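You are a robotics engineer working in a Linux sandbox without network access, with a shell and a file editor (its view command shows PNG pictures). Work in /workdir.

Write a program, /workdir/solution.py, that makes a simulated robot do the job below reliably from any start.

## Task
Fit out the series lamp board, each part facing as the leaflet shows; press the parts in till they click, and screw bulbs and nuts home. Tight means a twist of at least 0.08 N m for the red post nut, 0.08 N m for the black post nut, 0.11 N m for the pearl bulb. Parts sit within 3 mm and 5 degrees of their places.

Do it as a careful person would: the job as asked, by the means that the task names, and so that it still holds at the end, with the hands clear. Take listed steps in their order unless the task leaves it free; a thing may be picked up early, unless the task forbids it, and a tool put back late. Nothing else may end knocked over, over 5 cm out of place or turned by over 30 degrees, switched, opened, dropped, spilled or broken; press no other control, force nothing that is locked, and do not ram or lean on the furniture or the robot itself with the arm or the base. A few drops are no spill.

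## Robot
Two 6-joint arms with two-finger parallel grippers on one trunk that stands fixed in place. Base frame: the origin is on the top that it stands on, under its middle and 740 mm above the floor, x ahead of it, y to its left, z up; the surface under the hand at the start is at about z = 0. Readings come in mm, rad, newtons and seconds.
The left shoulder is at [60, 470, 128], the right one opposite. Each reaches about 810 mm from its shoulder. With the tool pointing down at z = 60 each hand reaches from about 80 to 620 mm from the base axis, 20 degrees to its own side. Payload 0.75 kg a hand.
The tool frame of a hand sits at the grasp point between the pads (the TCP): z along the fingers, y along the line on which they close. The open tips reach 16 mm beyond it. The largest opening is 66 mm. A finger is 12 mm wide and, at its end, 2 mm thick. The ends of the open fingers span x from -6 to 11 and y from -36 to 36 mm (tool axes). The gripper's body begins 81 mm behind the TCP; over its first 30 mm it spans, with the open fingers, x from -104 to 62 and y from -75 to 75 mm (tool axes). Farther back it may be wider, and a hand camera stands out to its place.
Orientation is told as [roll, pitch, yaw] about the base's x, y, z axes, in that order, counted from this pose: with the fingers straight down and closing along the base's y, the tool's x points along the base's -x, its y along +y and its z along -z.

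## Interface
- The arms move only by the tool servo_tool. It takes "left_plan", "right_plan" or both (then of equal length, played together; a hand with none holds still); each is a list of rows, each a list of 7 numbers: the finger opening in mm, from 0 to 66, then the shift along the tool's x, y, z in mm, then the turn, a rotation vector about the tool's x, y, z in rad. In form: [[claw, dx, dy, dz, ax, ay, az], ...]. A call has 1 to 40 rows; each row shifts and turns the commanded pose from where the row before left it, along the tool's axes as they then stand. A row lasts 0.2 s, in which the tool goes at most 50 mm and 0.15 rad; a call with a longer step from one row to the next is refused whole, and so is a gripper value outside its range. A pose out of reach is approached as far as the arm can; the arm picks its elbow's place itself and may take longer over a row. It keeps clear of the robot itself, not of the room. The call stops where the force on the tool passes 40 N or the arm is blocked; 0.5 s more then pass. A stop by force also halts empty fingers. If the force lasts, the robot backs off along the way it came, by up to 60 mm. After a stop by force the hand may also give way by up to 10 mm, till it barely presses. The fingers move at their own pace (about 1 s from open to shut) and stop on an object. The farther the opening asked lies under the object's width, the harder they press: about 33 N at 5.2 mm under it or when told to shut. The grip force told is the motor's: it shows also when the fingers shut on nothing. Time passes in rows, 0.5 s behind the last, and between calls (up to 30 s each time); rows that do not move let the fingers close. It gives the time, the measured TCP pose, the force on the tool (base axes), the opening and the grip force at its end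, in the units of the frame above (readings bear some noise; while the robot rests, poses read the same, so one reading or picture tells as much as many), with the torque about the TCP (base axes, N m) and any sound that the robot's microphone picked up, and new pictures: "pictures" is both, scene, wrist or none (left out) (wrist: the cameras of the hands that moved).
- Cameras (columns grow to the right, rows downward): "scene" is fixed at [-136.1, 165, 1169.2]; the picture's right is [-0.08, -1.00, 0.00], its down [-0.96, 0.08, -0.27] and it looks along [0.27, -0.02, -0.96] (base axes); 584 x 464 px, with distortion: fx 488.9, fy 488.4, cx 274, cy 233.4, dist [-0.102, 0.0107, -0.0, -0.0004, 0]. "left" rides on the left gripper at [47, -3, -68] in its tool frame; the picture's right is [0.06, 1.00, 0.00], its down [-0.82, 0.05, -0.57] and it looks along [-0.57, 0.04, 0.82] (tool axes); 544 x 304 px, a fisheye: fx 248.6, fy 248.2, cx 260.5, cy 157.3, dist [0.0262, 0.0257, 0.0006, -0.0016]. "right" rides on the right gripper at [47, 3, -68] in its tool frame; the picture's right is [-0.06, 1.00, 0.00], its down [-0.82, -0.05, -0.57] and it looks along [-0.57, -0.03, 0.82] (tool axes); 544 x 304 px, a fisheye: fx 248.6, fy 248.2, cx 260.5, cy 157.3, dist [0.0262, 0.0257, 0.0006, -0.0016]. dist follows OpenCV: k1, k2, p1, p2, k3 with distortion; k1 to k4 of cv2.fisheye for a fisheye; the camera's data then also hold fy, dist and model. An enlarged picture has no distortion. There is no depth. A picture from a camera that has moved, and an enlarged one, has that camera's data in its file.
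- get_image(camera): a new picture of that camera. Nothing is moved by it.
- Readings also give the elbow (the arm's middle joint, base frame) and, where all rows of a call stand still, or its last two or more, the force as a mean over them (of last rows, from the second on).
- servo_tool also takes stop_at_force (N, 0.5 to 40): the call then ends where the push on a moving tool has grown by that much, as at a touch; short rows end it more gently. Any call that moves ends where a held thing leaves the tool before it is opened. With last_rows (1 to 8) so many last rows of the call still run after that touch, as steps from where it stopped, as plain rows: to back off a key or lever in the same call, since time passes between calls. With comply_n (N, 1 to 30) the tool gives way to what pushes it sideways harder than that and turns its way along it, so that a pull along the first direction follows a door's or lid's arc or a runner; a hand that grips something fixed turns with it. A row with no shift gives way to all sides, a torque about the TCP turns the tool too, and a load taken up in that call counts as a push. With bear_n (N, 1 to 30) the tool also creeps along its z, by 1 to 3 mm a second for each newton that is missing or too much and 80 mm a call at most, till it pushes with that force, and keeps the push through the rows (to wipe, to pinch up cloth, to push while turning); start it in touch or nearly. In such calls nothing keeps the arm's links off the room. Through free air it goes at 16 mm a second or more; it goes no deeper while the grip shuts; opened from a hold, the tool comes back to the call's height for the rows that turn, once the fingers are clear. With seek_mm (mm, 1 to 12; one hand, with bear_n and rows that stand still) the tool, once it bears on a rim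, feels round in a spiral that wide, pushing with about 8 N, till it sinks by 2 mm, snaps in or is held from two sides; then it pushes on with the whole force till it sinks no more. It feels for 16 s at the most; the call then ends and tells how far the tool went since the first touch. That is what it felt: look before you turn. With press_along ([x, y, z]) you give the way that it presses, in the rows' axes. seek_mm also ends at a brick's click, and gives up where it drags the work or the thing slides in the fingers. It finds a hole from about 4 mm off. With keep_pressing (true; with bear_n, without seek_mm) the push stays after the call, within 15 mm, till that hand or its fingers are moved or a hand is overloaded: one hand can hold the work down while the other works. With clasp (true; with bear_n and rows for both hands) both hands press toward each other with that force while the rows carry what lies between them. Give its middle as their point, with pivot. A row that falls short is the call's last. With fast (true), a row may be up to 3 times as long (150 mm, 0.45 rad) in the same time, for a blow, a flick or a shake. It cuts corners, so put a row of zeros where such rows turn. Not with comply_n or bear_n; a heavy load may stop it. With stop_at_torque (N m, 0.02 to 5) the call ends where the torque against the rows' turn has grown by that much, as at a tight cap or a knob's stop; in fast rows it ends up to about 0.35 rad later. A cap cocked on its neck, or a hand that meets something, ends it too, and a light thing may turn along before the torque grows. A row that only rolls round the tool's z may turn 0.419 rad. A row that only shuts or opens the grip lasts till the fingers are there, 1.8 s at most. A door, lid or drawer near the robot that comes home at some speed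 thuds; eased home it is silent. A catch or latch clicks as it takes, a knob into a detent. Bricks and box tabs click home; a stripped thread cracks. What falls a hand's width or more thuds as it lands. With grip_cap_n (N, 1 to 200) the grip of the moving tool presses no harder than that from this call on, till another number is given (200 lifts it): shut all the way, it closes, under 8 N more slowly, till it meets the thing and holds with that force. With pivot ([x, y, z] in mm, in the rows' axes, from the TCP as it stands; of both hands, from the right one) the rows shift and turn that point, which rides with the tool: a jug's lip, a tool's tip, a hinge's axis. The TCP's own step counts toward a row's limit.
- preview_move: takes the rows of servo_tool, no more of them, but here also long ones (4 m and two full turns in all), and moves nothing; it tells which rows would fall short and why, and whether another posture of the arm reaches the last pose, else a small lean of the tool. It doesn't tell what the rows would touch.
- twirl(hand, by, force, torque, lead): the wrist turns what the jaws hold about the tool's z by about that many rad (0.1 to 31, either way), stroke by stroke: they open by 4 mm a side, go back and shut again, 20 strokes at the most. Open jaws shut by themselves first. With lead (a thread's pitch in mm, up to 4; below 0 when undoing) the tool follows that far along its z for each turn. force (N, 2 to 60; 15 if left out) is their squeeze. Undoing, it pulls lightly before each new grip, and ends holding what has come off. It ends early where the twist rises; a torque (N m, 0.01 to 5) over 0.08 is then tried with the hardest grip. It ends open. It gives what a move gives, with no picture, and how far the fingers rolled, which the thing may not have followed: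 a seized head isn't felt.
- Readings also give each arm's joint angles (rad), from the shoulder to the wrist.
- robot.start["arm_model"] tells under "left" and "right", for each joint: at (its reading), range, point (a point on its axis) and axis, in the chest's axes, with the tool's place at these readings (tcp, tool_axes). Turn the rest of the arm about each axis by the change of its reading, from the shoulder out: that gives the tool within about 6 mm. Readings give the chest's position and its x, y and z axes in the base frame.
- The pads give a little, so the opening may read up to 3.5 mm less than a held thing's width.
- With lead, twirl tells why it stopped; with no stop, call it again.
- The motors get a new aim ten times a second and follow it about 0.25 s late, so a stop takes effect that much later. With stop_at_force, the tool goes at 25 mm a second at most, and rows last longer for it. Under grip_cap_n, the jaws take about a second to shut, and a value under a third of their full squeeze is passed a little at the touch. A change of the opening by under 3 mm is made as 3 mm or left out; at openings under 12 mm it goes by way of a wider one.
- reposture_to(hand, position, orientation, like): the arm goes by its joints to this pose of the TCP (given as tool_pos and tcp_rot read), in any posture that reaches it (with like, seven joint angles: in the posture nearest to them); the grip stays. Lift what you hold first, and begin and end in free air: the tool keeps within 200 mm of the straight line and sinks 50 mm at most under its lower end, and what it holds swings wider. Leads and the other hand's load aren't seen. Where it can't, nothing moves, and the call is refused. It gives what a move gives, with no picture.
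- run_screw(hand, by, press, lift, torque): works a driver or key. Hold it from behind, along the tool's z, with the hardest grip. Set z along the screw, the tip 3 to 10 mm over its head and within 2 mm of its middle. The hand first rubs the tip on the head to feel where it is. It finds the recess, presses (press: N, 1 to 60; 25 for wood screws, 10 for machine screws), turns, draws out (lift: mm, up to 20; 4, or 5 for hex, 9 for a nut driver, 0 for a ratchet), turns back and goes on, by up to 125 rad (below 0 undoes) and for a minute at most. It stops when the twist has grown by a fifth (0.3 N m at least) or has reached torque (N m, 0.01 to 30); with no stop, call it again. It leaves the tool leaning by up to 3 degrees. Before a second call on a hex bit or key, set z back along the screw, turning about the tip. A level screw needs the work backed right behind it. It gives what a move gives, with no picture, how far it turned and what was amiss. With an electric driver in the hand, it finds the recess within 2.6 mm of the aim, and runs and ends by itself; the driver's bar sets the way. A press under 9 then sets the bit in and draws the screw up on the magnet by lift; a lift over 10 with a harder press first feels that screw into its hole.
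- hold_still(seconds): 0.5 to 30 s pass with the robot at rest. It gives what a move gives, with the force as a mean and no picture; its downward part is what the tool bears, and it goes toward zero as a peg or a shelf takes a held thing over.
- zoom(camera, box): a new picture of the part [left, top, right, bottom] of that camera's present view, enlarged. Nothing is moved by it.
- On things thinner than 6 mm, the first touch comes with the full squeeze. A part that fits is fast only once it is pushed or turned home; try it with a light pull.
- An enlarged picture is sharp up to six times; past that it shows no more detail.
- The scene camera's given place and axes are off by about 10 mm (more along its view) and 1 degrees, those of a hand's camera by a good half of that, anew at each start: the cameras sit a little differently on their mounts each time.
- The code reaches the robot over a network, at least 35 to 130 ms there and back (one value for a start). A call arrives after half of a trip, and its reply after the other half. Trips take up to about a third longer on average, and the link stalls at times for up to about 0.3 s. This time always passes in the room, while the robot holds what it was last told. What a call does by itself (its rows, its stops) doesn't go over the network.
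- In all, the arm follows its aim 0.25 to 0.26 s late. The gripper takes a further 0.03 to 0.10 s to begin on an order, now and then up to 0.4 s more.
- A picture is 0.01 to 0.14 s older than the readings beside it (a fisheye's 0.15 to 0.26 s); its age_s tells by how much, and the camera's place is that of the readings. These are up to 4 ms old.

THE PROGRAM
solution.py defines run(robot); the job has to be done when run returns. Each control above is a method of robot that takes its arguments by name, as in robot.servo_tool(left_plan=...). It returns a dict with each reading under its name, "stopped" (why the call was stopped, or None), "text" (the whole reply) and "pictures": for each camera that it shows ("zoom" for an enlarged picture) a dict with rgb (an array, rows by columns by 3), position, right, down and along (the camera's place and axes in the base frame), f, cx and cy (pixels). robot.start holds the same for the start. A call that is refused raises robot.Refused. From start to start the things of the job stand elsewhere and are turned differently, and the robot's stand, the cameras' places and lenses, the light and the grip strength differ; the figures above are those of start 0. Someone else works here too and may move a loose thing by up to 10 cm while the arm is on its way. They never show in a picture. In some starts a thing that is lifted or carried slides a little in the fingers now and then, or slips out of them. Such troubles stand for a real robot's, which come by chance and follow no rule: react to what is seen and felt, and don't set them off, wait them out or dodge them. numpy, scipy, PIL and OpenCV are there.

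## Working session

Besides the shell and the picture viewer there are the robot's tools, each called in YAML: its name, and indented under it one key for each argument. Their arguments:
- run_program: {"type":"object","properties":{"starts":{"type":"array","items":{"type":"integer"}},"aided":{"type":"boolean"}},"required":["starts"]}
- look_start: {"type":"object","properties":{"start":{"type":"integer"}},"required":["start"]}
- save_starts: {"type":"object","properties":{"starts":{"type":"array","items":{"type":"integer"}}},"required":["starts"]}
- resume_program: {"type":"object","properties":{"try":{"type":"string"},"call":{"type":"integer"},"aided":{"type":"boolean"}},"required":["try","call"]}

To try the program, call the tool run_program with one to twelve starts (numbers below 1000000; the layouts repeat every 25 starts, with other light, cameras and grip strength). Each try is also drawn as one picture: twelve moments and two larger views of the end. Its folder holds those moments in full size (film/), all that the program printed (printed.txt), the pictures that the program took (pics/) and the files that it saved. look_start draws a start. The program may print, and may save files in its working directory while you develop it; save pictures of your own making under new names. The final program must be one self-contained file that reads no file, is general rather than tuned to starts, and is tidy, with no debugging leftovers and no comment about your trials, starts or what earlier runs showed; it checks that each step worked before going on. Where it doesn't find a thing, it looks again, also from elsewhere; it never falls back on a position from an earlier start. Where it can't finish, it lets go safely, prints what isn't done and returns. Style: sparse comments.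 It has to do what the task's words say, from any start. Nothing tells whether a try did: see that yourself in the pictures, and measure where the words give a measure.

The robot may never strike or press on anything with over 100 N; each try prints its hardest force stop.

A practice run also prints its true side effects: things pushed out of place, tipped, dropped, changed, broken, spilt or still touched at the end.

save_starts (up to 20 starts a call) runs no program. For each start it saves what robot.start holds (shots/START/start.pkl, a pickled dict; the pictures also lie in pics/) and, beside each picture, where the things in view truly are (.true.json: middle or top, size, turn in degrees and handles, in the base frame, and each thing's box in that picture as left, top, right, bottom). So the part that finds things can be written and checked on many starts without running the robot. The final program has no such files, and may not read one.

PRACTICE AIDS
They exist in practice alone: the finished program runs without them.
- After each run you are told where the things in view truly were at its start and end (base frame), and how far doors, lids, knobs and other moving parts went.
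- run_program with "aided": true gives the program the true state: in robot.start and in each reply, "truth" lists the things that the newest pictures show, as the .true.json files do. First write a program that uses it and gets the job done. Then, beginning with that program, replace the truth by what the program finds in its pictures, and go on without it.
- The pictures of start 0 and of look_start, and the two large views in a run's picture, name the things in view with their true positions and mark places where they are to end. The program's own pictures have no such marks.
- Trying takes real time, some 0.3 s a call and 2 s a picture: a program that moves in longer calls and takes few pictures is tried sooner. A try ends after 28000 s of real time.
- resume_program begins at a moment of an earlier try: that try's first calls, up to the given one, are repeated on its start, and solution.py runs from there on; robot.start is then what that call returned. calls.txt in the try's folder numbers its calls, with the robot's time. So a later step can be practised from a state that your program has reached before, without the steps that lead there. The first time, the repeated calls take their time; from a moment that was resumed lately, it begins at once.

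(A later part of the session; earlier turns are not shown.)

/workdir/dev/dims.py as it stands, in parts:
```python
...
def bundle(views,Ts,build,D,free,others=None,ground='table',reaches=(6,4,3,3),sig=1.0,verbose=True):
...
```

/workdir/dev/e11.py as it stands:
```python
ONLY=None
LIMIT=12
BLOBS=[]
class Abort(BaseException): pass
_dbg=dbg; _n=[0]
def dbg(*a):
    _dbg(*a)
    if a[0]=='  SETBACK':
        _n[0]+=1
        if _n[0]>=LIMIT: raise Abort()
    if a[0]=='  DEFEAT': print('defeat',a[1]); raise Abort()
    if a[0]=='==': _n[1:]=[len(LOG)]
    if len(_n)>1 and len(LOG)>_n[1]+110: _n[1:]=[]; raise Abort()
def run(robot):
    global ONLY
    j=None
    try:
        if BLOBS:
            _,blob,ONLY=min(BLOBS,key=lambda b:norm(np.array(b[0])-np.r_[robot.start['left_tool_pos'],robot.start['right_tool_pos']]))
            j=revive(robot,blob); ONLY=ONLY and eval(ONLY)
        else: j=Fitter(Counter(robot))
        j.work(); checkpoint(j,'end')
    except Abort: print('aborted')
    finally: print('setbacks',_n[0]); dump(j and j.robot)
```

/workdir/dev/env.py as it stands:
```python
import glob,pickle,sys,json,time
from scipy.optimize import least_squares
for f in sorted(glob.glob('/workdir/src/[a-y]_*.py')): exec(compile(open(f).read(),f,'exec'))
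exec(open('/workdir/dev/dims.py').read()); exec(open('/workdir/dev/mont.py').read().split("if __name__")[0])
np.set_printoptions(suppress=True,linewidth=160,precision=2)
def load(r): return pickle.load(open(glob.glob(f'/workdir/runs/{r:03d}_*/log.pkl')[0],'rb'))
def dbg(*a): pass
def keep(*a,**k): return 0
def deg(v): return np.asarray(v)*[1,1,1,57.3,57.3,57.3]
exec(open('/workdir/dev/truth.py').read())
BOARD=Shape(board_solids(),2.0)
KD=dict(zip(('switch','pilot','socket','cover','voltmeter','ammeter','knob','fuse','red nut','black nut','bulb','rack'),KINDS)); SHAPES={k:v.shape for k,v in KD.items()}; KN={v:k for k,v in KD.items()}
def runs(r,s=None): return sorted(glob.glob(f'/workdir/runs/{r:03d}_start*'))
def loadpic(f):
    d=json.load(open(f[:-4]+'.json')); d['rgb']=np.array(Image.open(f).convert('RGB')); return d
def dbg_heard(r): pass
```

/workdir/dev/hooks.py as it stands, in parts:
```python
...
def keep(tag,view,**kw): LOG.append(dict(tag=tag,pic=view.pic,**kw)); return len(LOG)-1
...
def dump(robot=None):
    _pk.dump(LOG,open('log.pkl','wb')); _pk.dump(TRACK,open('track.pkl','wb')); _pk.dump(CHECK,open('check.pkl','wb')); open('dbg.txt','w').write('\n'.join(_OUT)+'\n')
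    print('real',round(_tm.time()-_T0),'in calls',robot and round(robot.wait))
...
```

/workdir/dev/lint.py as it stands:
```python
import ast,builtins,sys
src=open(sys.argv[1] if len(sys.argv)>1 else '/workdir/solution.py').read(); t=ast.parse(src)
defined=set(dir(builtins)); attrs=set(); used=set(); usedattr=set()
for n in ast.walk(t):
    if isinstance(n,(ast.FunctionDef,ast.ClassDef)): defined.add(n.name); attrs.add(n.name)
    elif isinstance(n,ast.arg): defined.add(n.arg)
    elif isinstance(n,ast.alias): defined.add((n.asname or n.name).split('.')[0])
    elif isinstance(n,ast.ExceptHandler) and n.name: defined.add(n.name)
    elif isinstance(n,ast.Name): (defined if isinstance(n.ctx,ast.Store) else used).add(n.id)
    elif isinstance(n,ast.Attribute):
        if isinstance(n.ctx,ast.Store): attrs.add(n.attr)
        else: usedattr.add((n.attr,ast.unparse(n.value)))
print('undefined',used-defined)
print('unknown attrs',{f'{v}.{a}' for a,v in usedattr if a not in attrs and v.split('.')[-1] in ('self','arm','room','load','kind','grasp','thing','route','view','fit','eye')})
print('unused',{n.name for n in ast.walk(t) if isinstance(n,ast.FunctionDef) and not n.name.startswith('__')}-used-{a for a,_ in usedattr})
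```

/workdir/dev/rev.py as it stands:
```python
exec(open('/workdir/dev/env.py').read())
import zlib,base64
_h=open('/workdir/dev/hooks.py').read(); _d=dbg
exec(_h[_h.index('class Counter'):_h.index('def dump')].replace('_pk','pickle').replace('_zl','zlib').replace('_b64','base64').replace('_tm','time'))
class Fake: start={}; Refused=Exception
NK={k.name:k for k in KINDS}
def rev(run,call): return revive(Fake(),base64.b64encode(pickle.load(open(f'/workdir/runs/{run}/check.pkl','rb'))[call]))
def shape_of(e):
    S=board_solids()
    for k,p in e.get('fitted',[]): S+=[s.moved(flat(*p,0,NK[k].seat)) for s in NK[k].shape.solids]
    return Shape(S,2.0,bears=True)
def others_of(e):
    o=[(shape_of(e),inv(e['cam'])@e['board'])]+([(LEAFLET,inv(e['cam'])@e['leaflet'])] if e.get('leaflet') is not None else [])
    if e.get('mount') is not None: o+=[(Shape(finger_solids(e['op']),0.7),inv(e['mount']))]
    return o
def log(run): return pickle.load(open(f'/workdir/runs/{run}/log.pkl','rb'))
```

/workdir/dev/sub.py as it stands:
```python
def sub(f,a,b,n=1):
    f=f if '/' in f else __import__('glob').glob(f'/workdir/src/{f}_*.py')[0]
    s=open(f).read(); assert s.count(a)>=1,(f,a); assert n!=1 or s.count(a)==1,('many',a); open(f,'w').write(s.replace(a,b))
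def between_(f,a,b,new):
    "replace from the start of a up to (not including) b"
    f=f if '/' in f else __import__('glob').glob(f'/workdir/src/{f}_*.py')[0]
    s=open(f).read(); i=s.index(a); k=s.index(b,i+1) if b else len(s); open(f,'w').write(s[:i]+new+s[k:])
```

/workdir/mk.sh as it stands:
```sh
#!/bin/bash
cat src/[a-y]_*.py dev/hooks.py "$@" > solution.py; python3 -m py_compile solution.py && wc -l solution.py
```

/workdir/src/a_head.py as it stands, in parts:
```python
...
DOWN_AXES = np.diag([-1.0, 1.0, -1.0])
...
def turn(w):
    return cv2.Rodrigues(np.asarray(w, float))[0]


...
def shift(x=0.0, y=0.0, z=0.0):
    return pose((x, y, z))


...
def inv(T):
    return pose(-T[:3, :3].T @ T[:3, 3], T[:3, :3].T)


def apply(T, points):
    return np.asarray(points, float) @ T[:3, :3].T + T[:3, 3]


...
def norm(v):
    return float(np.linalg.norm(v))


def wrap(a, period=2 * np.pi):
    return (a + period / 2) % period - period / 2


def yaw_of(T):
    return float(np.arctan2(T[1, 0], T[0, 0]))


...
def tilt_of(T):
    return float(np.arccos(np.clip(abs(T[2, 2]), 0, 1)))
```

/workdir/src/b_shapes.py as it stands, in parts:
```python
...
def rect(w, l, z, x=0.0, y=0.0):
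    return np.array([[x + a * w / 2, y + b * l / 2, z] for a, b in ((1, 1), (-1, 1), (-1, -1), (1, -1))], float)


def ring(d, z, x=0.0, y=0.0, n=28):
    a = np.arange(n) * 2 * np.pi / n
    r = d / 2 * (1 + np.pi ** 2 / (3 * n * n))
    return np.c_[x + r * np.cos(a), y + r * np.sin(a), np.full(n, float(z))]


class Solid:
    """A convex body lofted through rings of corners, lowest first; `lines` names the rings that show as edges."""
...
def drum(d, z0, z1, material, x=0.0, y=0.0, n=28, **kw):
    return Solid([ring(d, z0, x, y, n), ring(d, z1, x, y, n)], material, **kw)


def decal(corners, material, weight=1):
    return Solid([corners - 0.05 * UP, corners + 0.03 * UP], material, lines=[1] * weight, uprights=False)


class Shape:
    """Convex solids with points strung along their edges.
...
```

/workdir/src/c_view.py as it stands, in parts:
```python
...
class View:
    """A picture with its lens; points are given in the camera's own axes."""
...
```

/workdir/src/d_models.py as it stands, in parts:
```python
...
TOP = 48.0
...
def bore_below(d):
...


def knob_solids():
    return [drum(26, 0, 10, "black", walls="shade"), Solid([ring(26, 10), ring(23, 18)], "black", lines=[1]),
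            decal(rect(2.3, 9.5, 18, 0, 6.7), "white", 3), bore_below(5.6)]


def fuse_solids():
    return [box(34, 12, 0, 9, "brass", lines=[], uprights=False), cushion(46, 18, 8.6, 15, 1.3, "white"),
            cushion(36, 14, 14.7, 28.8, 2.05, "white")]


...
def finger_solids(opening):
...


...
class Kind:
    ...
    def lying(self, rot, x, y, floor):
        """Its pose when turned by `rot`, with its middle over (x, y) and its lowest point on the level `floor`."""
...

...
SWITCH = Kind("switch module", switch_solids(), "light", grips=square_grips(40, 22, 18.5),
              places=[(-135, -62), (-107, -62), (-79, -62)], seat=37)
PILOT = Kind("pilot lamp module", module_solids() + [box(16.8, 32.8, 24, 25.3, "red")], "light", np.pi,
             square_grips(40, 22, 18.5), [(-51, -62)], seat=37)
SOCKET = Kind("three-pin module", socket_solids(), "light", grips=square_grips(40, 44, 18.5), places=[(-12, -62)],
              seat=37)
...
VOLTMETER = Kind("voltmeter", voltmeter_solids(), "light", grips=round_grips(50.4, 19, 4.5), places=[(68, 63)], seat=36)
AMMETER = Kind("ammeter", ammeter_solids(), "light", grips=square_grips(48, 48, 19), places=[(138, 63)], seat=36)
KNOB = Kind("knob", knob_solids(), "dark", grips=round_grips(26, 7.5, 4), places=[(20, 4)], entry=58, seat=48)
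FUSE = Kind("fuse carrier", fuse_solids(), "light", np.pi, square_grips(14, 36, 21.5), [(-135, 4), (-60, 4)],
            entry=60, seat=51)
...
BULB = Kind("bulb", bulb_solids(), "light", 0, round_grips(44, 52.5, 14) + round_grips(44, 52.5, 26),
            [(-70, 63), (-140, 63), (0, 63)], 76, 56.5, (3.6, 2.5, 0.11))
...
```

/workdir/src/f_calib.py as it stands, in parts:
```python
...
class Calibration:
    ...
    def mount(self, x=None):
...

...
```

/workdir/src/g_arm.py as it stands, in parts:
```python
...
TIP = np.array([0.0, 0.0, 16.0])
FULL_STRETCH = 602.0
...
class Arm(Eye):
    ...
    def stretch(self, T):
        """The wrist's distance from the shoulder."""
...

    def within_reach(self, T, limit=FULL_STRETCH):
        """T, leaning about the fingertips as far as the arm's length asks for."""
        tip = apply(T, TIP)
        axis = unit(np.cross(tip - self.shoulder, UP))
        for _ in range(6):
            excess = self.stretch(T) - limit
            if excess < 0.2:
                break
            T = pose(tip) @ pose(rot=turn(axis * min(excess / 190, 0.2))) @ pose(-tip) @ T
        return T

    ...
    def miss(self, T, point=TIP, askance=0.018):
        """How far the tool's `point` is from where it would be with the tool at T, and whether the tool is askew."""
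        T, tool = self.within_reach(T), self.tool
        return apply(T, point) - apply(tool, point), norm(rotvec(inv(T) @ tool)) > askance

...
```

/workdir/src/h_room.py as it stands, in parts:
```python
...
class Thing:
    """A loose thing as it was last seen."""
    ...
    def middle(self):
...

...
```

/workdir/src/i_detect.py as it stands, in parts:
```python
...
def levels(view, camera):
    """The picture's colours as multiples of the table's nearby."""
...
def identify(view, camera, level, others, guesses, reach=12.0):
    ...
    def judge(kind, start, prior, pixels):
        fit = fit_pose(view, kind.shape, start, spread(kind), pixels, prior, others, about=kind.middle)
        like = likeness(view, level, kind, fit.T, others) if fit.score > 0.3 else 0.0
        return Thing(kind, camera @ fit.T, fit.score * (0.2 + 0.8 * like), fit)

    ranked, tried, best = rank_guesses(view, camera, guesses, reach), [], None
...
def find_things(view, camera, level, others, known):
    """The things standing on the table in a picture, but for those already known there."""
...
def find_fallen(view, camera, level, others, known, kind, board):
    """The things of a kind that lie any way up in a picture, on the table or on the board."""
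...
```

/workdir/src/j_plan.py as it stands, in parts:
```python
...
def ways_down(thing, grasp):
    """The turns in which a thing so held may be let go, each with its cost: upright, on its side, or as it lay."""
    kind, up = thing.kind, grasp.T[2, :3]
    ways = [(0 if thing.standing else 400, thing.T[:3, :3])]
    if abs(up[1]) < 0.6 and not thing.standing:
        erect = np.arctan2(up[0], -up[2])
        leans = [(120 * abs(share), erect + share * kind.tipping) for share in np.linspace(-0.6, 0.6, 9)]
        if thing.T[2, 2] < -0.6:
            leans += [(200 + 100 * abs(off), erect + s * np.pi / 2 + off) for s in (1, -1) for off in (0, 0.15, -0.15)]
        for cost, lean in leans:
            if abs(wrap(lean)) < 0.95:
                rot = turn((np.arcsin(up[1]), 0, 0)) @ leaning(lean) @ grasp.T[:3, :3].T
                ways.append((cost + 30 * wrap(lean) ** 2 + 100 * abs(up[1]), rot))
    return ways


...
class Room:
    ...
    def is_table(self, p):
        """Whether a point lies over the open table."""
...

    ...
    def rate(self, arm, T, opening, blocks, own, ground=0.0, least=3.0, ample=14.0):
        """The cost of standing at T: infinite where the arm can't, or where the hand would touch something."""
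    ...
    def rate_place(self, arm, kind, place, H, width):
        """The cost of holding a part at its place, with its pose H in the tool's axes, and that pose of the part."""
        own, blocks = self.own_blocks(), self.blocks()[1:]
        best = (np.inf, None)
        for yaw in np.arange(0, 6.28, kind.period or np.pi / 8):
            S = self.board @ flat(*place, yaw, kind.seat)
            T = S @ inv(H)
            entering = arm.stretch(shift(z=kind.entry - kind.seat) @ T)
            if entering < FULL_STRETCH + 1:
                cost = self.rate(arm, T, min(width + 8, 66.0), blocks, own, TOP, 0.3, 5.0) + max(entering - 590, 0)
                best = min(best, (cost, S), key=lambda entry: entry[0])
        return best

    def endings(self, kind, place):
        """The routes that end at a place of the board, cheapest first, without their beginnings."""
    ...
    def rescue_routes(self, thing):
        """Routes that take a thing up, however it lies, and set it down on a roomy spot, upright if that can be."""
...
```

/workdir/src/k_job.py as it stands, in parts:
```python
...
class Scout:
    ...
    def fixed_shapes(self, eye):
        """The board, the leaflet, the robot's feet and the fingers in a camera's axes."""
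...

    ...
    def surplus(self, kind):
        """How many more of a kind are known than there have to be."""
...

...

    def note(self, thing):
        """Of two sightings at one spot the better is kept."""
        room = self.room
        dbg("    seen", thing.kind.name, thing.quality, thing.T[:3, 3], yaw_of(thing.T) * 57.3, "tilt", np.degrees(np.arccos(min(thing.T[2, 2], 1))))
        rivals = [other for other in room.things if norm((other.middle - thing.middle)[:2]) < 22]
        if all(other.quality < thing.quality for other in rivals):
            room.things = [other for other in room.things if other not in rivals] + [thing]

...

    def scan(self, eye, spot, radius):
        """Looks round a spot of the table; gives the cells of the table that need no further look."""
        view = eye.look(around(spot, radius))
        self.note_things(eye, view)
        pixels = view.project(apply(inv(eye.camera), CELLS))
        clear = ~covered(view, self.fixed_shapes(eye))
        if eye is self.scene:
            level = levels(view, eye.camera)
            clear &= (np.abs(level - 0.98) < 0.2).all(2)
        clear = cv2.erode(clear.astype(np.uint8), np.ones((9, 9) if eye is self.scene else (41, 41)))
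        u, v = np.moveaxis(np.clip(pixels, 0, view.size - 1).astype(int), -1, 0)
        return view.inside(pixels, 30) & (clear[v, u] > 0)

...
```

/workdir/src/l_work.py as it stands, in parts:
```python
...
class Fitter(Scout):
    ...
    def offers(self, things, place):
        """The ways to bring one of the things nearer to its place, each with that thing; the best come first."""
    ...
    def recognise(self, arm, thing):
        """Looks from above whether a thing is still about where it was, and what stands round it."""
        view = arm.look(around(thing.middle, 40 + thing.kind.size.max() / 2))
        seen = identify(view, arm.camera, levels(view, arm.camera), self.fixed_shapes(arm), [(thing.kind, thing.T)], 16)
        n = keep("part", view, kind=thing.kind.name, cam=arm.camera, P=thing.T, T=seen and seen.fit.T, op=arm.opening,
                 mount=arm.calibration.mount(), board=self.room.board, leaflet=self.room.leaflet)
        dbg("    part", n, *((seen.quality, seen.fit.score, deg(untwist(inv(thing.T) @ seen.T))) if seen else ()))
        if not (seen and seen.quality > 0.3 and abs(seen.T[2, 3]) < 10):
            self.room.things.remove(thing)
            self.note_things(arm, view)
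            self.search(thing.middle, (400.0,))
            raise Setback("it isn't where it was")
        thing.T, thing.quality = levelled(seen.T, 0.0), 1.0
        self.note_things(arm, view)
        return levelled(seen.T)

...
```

View /workdir/pics/m.png

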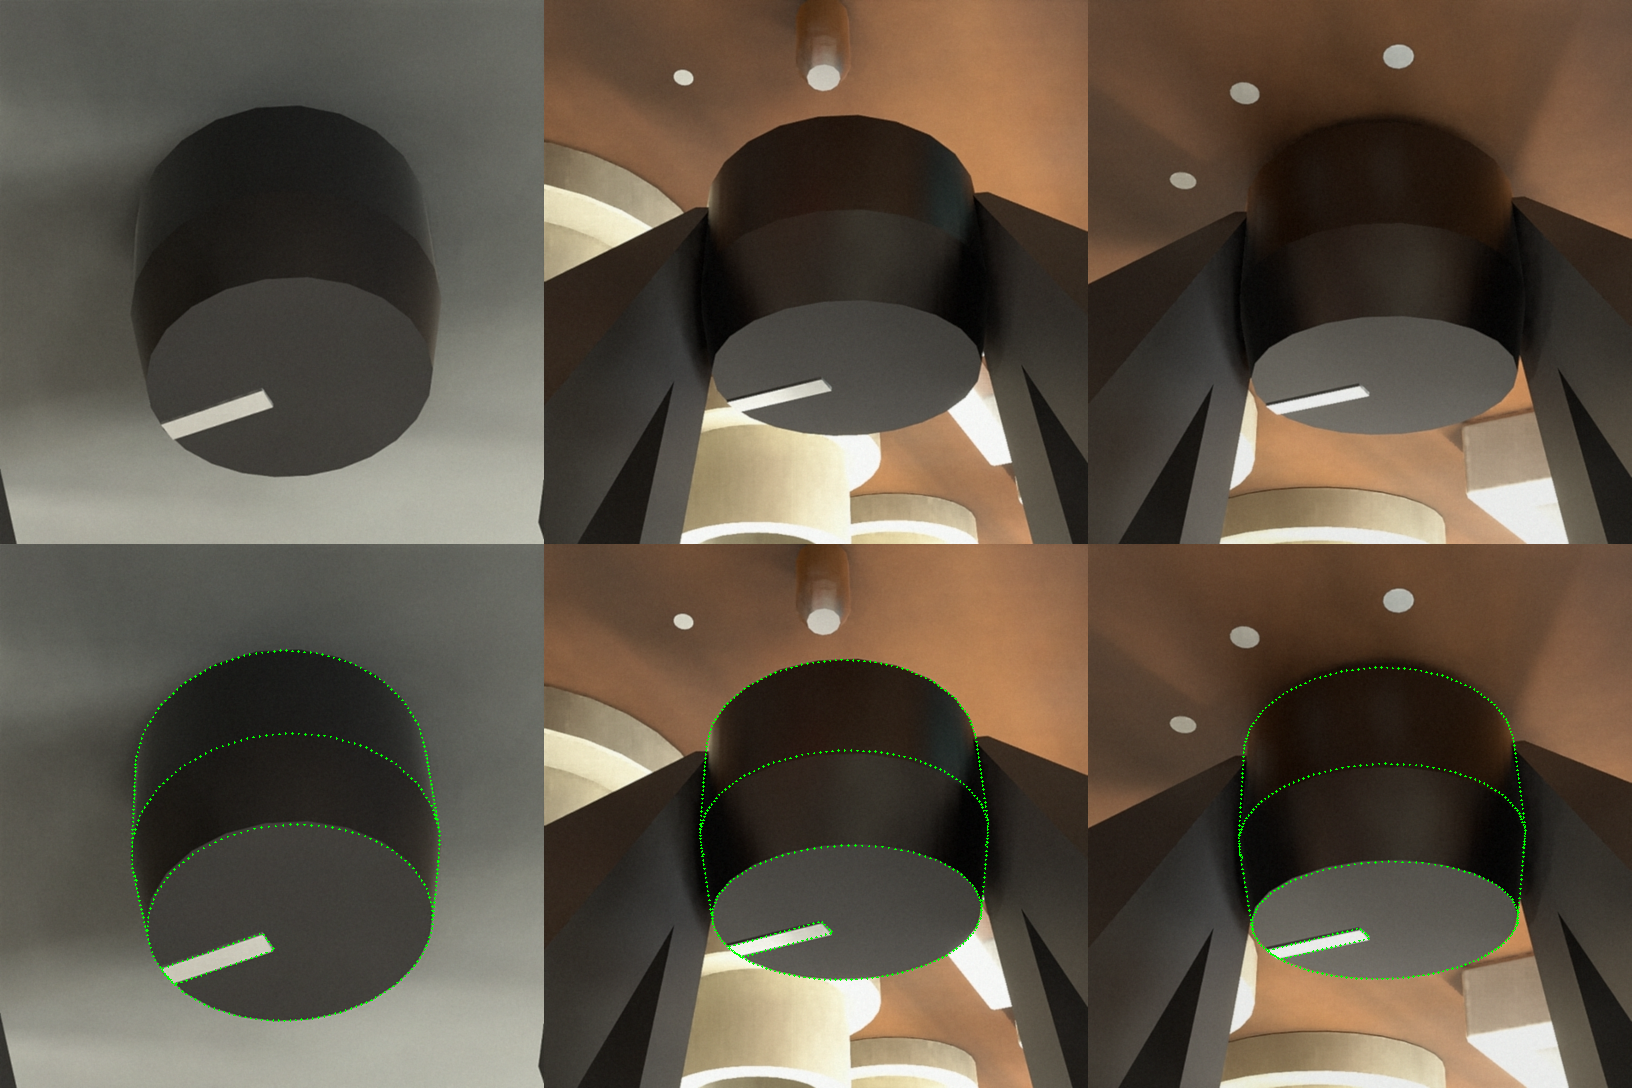

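```bash
cd /workdir && sed -n 29,75p dev/dims.py; cat > dev/t42.py <<'E'
exec(open('/workdir/dev/rev.py').read())
import os
E_=[]
for d in sorted(glob.glob('/workdir/runs/03[12]_*')):
    for e in log(os.path.basename(d)):
        if e['tag'] in('near','held') and e['kind']=='knob': E_.append({k:e[k] for k in('pic','T','op','mount','tag')})
pickle.dump(E_,open('/tmp/knob.pkl','wb')); print(len(E_))
E
python3 dev/t42.py
```

```text
def bundle(views,Ts,build,D,free,others=None,ground='table',reaches=(6,4,3,3),sig=1.0,verbose=True):
    D=dict(D); D0=dict(D); Ts=list(Ts); n=len(free); others=others or [()]*len(views)
    for reach in reaches:
        sh=build(D); e0=sh.edges
        dE=[]
        for k in free:
            h=0.002 if k.startswith('da') or k.startswith('ang') else 0.02
            D2=dict(D); D2[k]+=h; dE.append((build(D2).edges-e0)/h)
        steps=np.array([0.05]*3+[0.001]*3); Ls=[]
        for i,(v,T) in enumerate(zip(views,Ts)):
            o=Outline(v,sh,T,others[i],ground,limit=1500); o.search(v,T,reach)
            Jp=np.stack([o.moved(v,T@twist(d)) for d in np.diag(steps)],1)/steps
            ei=sh.edge[o.index]; fr=sh.part[o.index]
            Jd=np.stack([((v.project(apply(T,o.points+0.01*(d[ei,:3]*(1-fr)+d[ei,3:6]*fr)))-o.uv)*o.normal).sum(1)/0.01 for d in dE],1)
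            Ls.append((o,np.c_[Jd,Jp]))
        x=np.zeros(n+6*len(views))
        for blur in np.geomspace(reach/2,0.8,8):
            H=np.eye(len(x))*1e-6; b=np.zeros(len(x)); rr=[]
            H[:n,:n]+=np.eye(n)/sig**2; b[:n]-=(np.array([D[k]-D0[k] for k in free])+x[:n])/sig**2
            for i,(o,J) in enumerate(Ls):
                ix=np.r_[np.arange(n),n+6*i+np.arange(6)]
                r,w=o.misfit(J@x[ix],blur); H[np.ix_(ix,ix)]+=(J.T*w)@J; b[ix]+=J.T@(w*r); rr.append(np.sqrt((w*r*r).sum()/w.sum()))
            x+=np.linalg.solve(H,b)
        for j,k in enumerate(free): D[k]+=x[j]
        Ts=[T@twist(x[n+6*i:n+6*i+6]) for i,T in enumerate(Ts)]
    sd=np.sqrt(np.diag(np.linalg.inv(H)))
    if verbose: print(' '.join(f'{k}={D[k]:.2f}'+('?' if sd[j]>0.15 else '') for j,k in enumerate(free))); print('rms',np.round(rr,2))
    return D,Ts
def fingers_p(D,op):
    g=type('o',(),D); S=[]
    for s in (1,-1):
        def sec(x0,x1,y0,y1,z):
            return rect(x1-x0,y1-y0,z,(x0+x1)/2,s*(op/2+(y0+y1)/2))
        S.append(Solid([sec(g.bx0,g.bx1,g.by0,g.by1,-30),sec(g.tx0,g.tx1,g.ty0,g.ty1,g.tz)],'finger',lines=[1]))
    return Shape(S,0.7)
def ns(D): return type('o',(),D)
MOD=dict(pw=19,pl=34,z1=10,fw=26,fl=46,z2=12,bw=22,bl=40,z3=21,tw=20,tl=38,z4=24)
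def module(g,dw=0):
    return [box(g.pw+dw,g.pl,0,g.z1,'black'),box(g.fw+dw,g.fl,g.z1,g.z2,'white'),
            Solid([rect(g.bw+dw,g.bl,g.z2),rect(g.bw+dw,g.bl,g.z3),rect(g.tw+dw,g.tl,g.z4)],'white')]
def slope(P,za,zb,l): 
    P=P.copy(); P[:,2]+=(za+zb)/2+P[:,1]*(zb-za)/l; return P
def m_switch(D):
    g=ns(D)
    return Shape(module(g)+[Solid([rect(g.rw,g.rl,g.z4-1),slope(rect(g.rw,g.rl,0),g.za,g.zb,g.rl)],'white',lines=[1]),
       Solid([slope(rect(g.mw,g.ml,-.1,0,g.my),g.za,g.zb,g.rl),slope(rect(g.mw,g.ml,g.mh,0,g.my),g.za,g.zb,g.rl)],'red')],0.6)
def m_pilot(D):
51
```

```bash
cd /workdir && cat > dev/t43.py <<'E'
exec(open('/workdir/dev/rev.py').read())
E_=pickle.load(open('/tmp/knob.pkl','rb'))
def build(D):
    g=ns(D)
    p=Solid([rect(g.w,g.l,g.h-0.02,0,g.y),rect(g.w,g.l,g.h+g.t,0,g.y)],'white',lines=[1]*3,uprights=False,walls='black')
    return Shape([drum(26,0,g.z1,'black',walls='shade'),Solid([ring(26,g.z1),ring(g.d,g.h)],'black',lines=[1]),p],0.47)
D=dict(w=2.3,l=9.5,y=6.7,h=18,t=0.2,z1=10,d=23)
for part in (E_[:25],E_[25:]):
    views=[View(e['pic']) for e in part]; o=[[(Shape(finger_solids(e['op']),0.7),inv(e['mount']))] for e in part]
    D2,Ts=bundle(views,[e['T'] for e in part],build,D,list(D),o,'table',(5,4,3,3))
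    print(np.array([np.degrees(yaw_of(inv(e['T'])@T)) for e,T in zip(part,Ts)]).round(1))
E
python3 dev/t43.py
```

```text
w=2.23 l=9.50 y=6.61 h=18.10 t=0.30 z1=10.48 d=22.99
rms [0.43 0.48 0.4  0.45 0.4  0.39 0.36 0.37 0.36 0.44 0.35 0.35 0.59 0.49 0.47 0.49 0.4  0.38 0.34 0.37 0.35 0.35 0.51 0.33 0.49]
[ 0.1 -0.  -0.4 -0.2 -0.3 -0.3 -0.1 -0.2 -0.2  0.2  0.4  0.3  0.1 -0.  -0.   0.  -0.3 -0.3 -0.4 -0.3 -0.4 -0.4 -0.1  0.  -0.1]
w=2.23 l=9.46 y=6.62 h=18.17 t=0.33 z1=10.53 d=23.00
rms [0.4  0.46 0.5  0.35 0.66 0.46 0.5  0.44 0.43 0.39 0.37 0.37 0.33 0.31 0.4  0.36 0.33 0.46 0.33 0.35 0.37 0.36 0.38 0.44 0.35 0.41]
[-0.3  0.3  0.1  0.2 -1.5  0.  -0.  -0.   0.5  0.5  0.5 -0.1 -0.3  0.  -0.  -0.   0.1 -0.3 -0.7 -0.7 -0.1 -0.1  0.2 -1.2 -2.8 -2.6]
```

```bash
cd /workdir && python3 - <<'E'
exec(open('dev/sub.py').read())
between_('d','''    return [drum(26, 0, 10, "black"''','''

def fuse_solids''','''    return [drum(26, 0, 10.5, "black", walls="shade"), Solid([ring(26, 10.5), ring(23, 18.1)], "black", lines=[1]),
            decal(rect(2.2, 9.5, 18.4, 0, 6.6), "white", 3), bore_below(5.6)]
''')
# a thing that would have to be sunk into the table or float over it is another one
sub('i','''        return Thing(kind, camera @ fit.T, fit.score * (0.2 + 0.8 * like), fit)
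''','''        grounded = np.exp(-0.5 * (max(abs((camera @ fit.T)[2, 3]) - 8, 0) / 10) ** 2)
        return Thing(kind, camera @ fit.T, fit.score * (0.2 + 0.8 * like) * grounded, fit)
''')
between_('k','''    def note(self, thing):''','''    def scan(self, eye''','''    def trusted(self, least):
        """The things seen plainly; while a part is missing, it may pass for one of a kind that is too numerous."""
        return [thing for thing in self.room.things
                if thing.quality > least and not (self.missing and self.surplus(thing.kind) > 0)]

    def note(self, thing):
        """Of two sightings at one spot the better is kept."""
        room = self.room
        dbg("    seen", thing.kind.name, thing.quality, thing.T[:3, 3], yaw_of(thing.T) * 57.3, "tilt", np.degrees(np.arccos(min(thing.T[2, 2], 1))))
        rivals = [other for other in room.things if norm((other.middle - thing.middle)[:2]) < 22]
        better = self.trusted(thing.quality) if thing.kind is self.sought else room.things
        if not any(other.quality >= thing.quality and other in better for other in rivals):
            room.things = [other for other in room.things if other not in rivals] + [thing]

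    def note_things(self, eye, view):
        """Notes the new things in a picture, and hints of where the part sought may lie."""
        room, camera, others = self.room, eye.camera, self.fixed_shapes(eye)
        keep("scan", view, cam=eye.camera, eye=eye.name, board=room.board, leaflet=room.leaflet,
             op=getattr(eye, "opening", 0), mount=eye.calibration.mount() if eye is not self.scene else None,
             things=[(t.kind.name, t.T, t.quality) for t in room.things], fitted=[(k.name, p) for k, p in room.fitted])
        level = levels(view, camera)
        for thing in find_things(view, camera, level, others, self.trusted(0.68)):
            if thing.quality > 0.52 and room.is_table(thing.middle):
                self.note(thing)
        if self.missing:
            hints = find_fallen(view, camera, level, others, self.trusted(0.6), self.sought, room.board)
            dbg("    hints", eye.name, [(round(t.quality, 2), t.middle.round().tolist()) for t in hints])
            self.hints += [hint for hint in hints if room.is_table(hint.middle)]

''')
sub('l','''        if not (seen and seen.quality > 0.3 and abs(seen.T[2, 3]) < 10):
''','''        glaring = seen and thing.kind.hue == "dark" and seen.fit.score > 0.42
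        if not (seen and (seen.quality > 0.3 or glaring) and abs(seen.T[2, 3]) < 10):
''')
sub('j','''            leans += [(200 + 100 * abs(off), erect + s * np.pi / 2 + off) for s in (1, -1) for off in (0, 0.15, -0.15)]
''','''            leans += [(250 * tilt - 100, erect + s * tilt) for s in (1, -1) for tilt in np.arange(1.2, 1.75, 0.05)]
''')
sub('j','''    """The turns in which a thing so held may be let go, each with its cost: upright, on its side, or as it lay."""''',
 '''    """The turns in which a thing so held may be let go, each with its cost: upright, halfway there, or as it lay."""''')
sub('j','''    ways = [(0 if thing.standing else 400, thing.T[:3, :3])]''','''    ways = [(0 if thing.standing else 450, thing.T[:3, :3])]''')
between_('j','''            entering = arm.stretch(shift(z=kind.entry''','''        return best

    def endings''','''            excess = arm.stretch(shift(z=kind.entry - kind.seat) @ T) - FULL_STRETCH
            if excess < (20 if kind.thread else 1):
                T = arm.within_reach(T, FULL_STRETCH - 3) if kind.thread else T
                cost = self.rate(arm, T, min(width + 8, 66.0), blocks, own, TOP, 0.3, 5.0)
                best = min(best, (cost + max(excess + 12, 0) + 5 * max(excess, 0), S), key=lambda entry: entry[0])
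''')
sub('g','''    def within_reach(self, T, limit=FULL_STRETCH):
        """T, leaning about the fingertips as far as the arm's length asks for."""
        tip = apply(T, TIP)
''','''    def within_reach(self, T, limit=FULL_STRETCH, point=TIP):
        """T, leaning about a point of the tool as far as the arm's length asks for."""
        tip = apply(T, point)
''')
sub('g','''        T, tool = self.within_reach(T), self.tool
''','''        T, tool = self.within_reach(T, point=point), self.tool
''')
E
cat > dev/t44.py <<'E'
exec(open('/workdir/dev/rev.py').read())
j=rev('032_start18',521); r=j.room; j.sought=BULB
for pl in BULB.places:
    E_=r.endings(BULB,pl); print(pl,[(x.arm.name,x.grasp.depth,round(x.cost)) for x in E_[::16]])
o=next(j.offers([t for t in r.things if t.kind is BULB],BULB.places[0])); print(o[1].purpose,o[1].arm.name,o[1].cost,o[1].grasp.depth)
j=rev('032_start28',245); r=j.room
for kind in (SOCKET,SWITCH,PILOT,VOLTMETER,AMMETER,KNOB,FUSE):
  for xy,yaw in (((341,379),0.3),((300,-100),1.2),((200,300),2.0)):
    r.things=[]; P=kind.lying(turn((0,0,yaw))@DOWN_AXES,*xy,TOP if xy[1]<0 else 0); t=Thing(kind,P); r.things=[t]
    t0=time.time(); R=r.rescue_routes(t)
    print(kind.name,xy,round(time.time()-t0,1),[(round(x.cost),round(x.grasp.lean,1),round(np.degrees(np.arccos(x.goal[2,2]))),round(tilt_of(x.goal@x.grasp.T),2)) for x in R[:2]])
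E
python3 dev/t44.py
```

```text
(-70, 63) [('left', 26, 106), ('left', 14, 114), ('right', 26, 116), ('right', 14, 124)]
(-140, 63) [('left', 14, 0), ('left', 26, 15)]
(0, 63) [('right', 14, 0), ('right', 26, 14)]
fit right 116.25434858279188 26
three-pin module (341, 379) 0.5 [(335, np.float64(0.7), 86, 0.94), (336, np.float64(0.7), 86, 0.94)]
three-pin module (300, -100) 0.7 [(325, np.float64(-0.9), 83, 0.79), (326, np.float64(-0.9), 83, 0.79)]
three-pin module (200, 300) 0.5 [(342, np.float64(0.7), 86, 0.94), (345, np.float64(-0.9), 83, 0.79)]
switch module (341, 379) 0.5 [(322, np.float64(0.7), 86, 0.94), (328, np.float64(-0.9), 83, 0.79)]
switch module (300, -100) 0.7 [(310, np.float64(-0.9), 83, 0.79), (310, np.float64(-0.9), 83, 0.79)]
switch module (200, 300) 0.6 [(322, np.float64(0.7), 86, 0.94), (328, np.float64(-0.9), 83, 0.79)]
pilot lamp module (341, 379) 0.5 [(331, np.float64(0.7), 86, 0.94), (338, np.float64(-0.9), 83, 0.79)]
pilot lamp module (300, -100) 0.7 [(320, np.float64(-0.9), 83, 0.79), (321, np.float64(-0.9), 83, 0.79)]
pilot lamp module (200, 300) 0.6 [(331, np.float64(0.7), 86, 0.94), (339, np.float64(-0.9), 83, 0.79)]
voltmeter (341, 379) 1.8 [(331, np.float64(0.7), 86, 0.94), (331, np.float64(0.7), 86, 0.94)]
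voltmeter (300, -100) 2.6 [(321, np.float64(-0.9), 83, 0.79), (321, np.float64(-0.9), 83, 0.79)]
voltmeter (200, 300) 2.1 [(331, np.float64(0.7), 86, 0.94), (332, np.float64(0.7), 86, 0.94)]
ammeter (341, 379) 0.5 [(329, np.float64(0.7), 86, 0.94), (329, np.float64(0.7), 86, 0.94)]
ammeter (300, -100) 0.7 [(319, np.float64(-0.9), 83, 0.79), (319, np.float64(-0.9), 83, 0.79)]
ammeter (200, 300) 0.5 [(329, np.float64(0.7), 86, 0.94), (337, np.float64(-0.9), 83, 0.79)]
knob (341, 379) 1.8 [(335, np.float64(0.7), 89, 0.89), (335, np.float64(0.7), 89, 0.89)]
knob (300, -100) 2.7 [(319, np.float64(0.8), 83, 0.89), (319, np.float64(0.8), 83, 0.89)]
knob (200, 300) 2.1 [(339, np.float64(0.7), 89, 0.89), (339, np.float64(0.7), 89, 0.89)]
fuse carrier (341, 379) 0.5 [(328, np.float64(0.7), 86, 0.94), (329, np.float64(0.7), 86, 0.94)]
fuse carrier (300, -100) 0.7 [(318, np.float64(-0.9), 83, 0.79), (319, np.float64(-0.9), 83, 0.79)]
fuse carrier (200, 300) 0.5 [(351, np.float64(0.7), 92, 0.84), (354, np.float64(0.7), 89, 0.89)]
```

```bash
cd /workdir && python3 - <<'E'
exec(open('dev/sub.py').read())
sub('j','''[(250 * tilt - 100, erect + s * tilt) for s in (1, -1) for tilt in np.arange(1.2, 1.75, 0.05)]''','''[(200 + 600 * more, erect + s * (1.3 + more)) for s in (1, -1) for more in np.arange(9) * 0.05]''')
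sub('j','''else 450, thing''','''else 550, thing''')
sub('j','''if abs(wrap(lean)) < 0.95:''','''if abs(wrap(lean)) < (0.95 if cost < 200 else 1.15):''')
E
python3 dev/t44.py | sed 's/np.float64//g'
```

```text
(-70, 63) [('left', 26, 106), ('left', 14, 114), ('right', 26, 116), ('right', 14, 124)]
(-140, 63) [('left', 14, 0), ('left', 26, 15)]
(0, 63) [('right', 14, 0), ('right', 26, 14)]
fit right 116.25434858279188 26
three-pin module (341, 379) 0.7 [(302, (0.7), 74, 1.14), (303, (0.7), 74, 1.14)]
three-pin module (300, -100) 1.0 [(304, (0.7), 74, 1.14), (308, (0.7), 74, 1.14)]
three-pin module (200, 300) 0.6 [(315, (0.7), 74, 1.14), (331, (0.7), 77, 1.09)]
switch module (341, 379) 0.6 [(293, (0.7), 74, 1.14), (294, (0.7), 74, 1.14)]
switch module (300, -100) 0.9 [(293, (0.7), 74, 1.14), (293, (0.7), 74, 1.14)]
switch module (200, 300) 0.8 [(292, (0.7), 74, 1.14), (310, (0.7), 77, 1.09)]
pilot lamp module (341, 379) 0.7 [(303, (0.7), 74, 1.14), (305, (0.7), 74, 1.14)]
pilot lamp module (300, -100) 1.0 [(301, (0.7), 74, 1.14), (302, (0.7), 74, 1.14)]
pilot lamp module (200, 300) 0.8 [(302, (0.7), 74, 1.14), (319, (0.7), 77, 1.09)]
voltmeter (341, 379) 1.8 [(332, (0.7), 80, 1.04), (332, (0.7), 80, 1.04)]
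voltmeter (300, -100) 2.0 [(332, (0.7), 80, 1.04), (332, (0.7), 80, 1.04)]
voltmeter (200, 300) 2.0 [(333, (0.7), 80, 1.04), (333, (0.7), 80, 1.04)]
ammeter (341, 379) 0.5 [(295, (0.7), 74, 1.14), (296, (0.7), 74, 1.14)]
ammeter (300, -100) 0.7 [(295, (0.7), 74, 1.14), (295, (0.7), 74, 1.14)]
ammeter (200, 300) 0.4 [(296, (0.7), 74, 1.14), (318, (0.7), 77, 1.09)]
knob (341, 379) 1.2 [(383, (0.7), 86, 0.94), (383, (0.7), 86, 0.94)]
knob (300, -100) 1.9 [(327, (0.8), 80, 0.94), (327, (0.8), 80, 0.94)]
knob (200, 300) 1.9 [(383, (-0.9), 86, 0.74), (383, (-0.9), 86, 0.74)]
fuse carrier (341, 379) 0.5 [(297, (0.7), 74, 1.14), (298, (0.7), 74, 1.14)]
fuse carrier (300, -100) 0.7 [(304, (0.7), 74, 1.14), (308, (-0.9), 74, 0.94)]
fuse carrier (200, 300) 0.5 [(417, (0.7), 89, 0.89), (418, (-0.9), 86, 0.74)]
```

```bash
cd /workdir && for s in 29 25 16 19 27 42 30 26 15; do echo "# $s: $(awk '/^==/{p=$0; y=""} /^  route/{if(y==""){for(i=1;i<=NF;i++){ if($i=="end") y=$(i-1); if($i=="at") a=$(i+1) $(i+2) " " $(i+3)}}} /ENGAGED/{if(p~/bulb/){split(p,q," "); printf "%s%s from %s turn %.0f; ", q[3],q[4],a,($2-y+900)%360}}' runs/032_start$s/dbg.txt)"; done; awk '/^== bulb \(0, 63/{f=1} f' runs/032_start15/dbg.txt | head -16 | cut -c1-170
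```

```text
# 29: (-70,63) from [349.2 -519.21] turn 297; (-140,63) from [553.53 -428.89] turn 280; (0,63) from [287.2 -410.02] turn 206; 
# 25: (-70,63) from [241.32 -136.86] turn 220; (-140,63) from [299.81 -219.26] turn 239; (0,63) from [511.61 -341.75] turn 291; 
# 16: (-70,63) from [469.56 -555.33] turn 229; (-140,63) from [532.14 -310.47] turn 133; (0,63) from [194.02 -535.35] turn 269; 
# 19: (-70,63) from [298.03 -368.38] turn 269; (-140,63) from [395.95 -574.75] turn 338; (0,63) from [211.7 -577.32] turn 245; 
# 27: (-70,63) from [205.29 -290.63] turn 254; (-140,63) from [57.39 -317.04] turn 162; (0,63) from [449.3 -345.04] turn 235; 
# 42: (-70,63) from [286.45 -392.14] turn 260; (-140,63) from [538.28 -179.45] turn 276; (0,63) from [529.5 -291.57] turn 286; 
# 30: (-70,63) from [286.06 -473.55] turn 299; (-140,63) from [560.84 -391.66] turn 281; (0,63) from [472.93 -228.29] turn 207; 
# 26: (-70,63) from [307. -213.89] turn 254; (-140,63) from [240.51 -449.57] turn 283; (0,63) from [464.44 -249.27] turn 256; 
# 15: (-70,63) from [403.08 -567.38] turn 260; (-140,63) from [514.56 -470.36] turn 294; (0,63) from [466.5-68.94] 158.68 turn 248; 
== bulb (0, 63) call 588 clock 1055.00
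  route right fit [380.39 -78.68] 17.67 lean 0 w 44 d 14 at [466.5  -68.94] 158.68 end tilt 0.00 0.00
    part 102 0.76 0.76 [-1.09 -0.38  2.73 -0.29 -0.31  0.  ]
    near 104 0.89 [-0.42  0.35 -1.14  0.02 -0.06 -0.  ]
      settled 3 [1.03 0.12 6.22]
  SETBACK the hand doesn't get down to it 
  route right fit [380.39 -78.68] 19.61 lean 0 w 44 d 14 at [467.66 -68.99] 158.68 end tilt 0.00 0.00
    part 105 0.78 0.78 [-0.49  0.16  2.57  0.35  0.18 -0.  ]
    near 107 0.86 [ 0.31 -0.09 -0.47 -0.06 -0.01  0.  ]
      settled 2 [-0.86 -0.25 -0.99]
    grip 40.20 44 32.60
    held 108 0.66 0.66 [-0.01  0.14  0.07  0.47 -0.52 -0.  ]
    board 109 0.59 800 [-0.47  1.29  0.51 -0.11  0.02  0.44]
        lower [-0.07  0.52 -1.74] False
        lower [1.25 0.31 2.32] False
      settled 3 [-0.04  0.44  2.52]
```

```bash
cd /workdir && ./mk.sh dev/e11.py && python3 dev/lint.py
```

```text
2474 solution.py
undefined set()
unknown attrs {'self.PRIOR'}
unused {'run', 'dbg_peek'}
```

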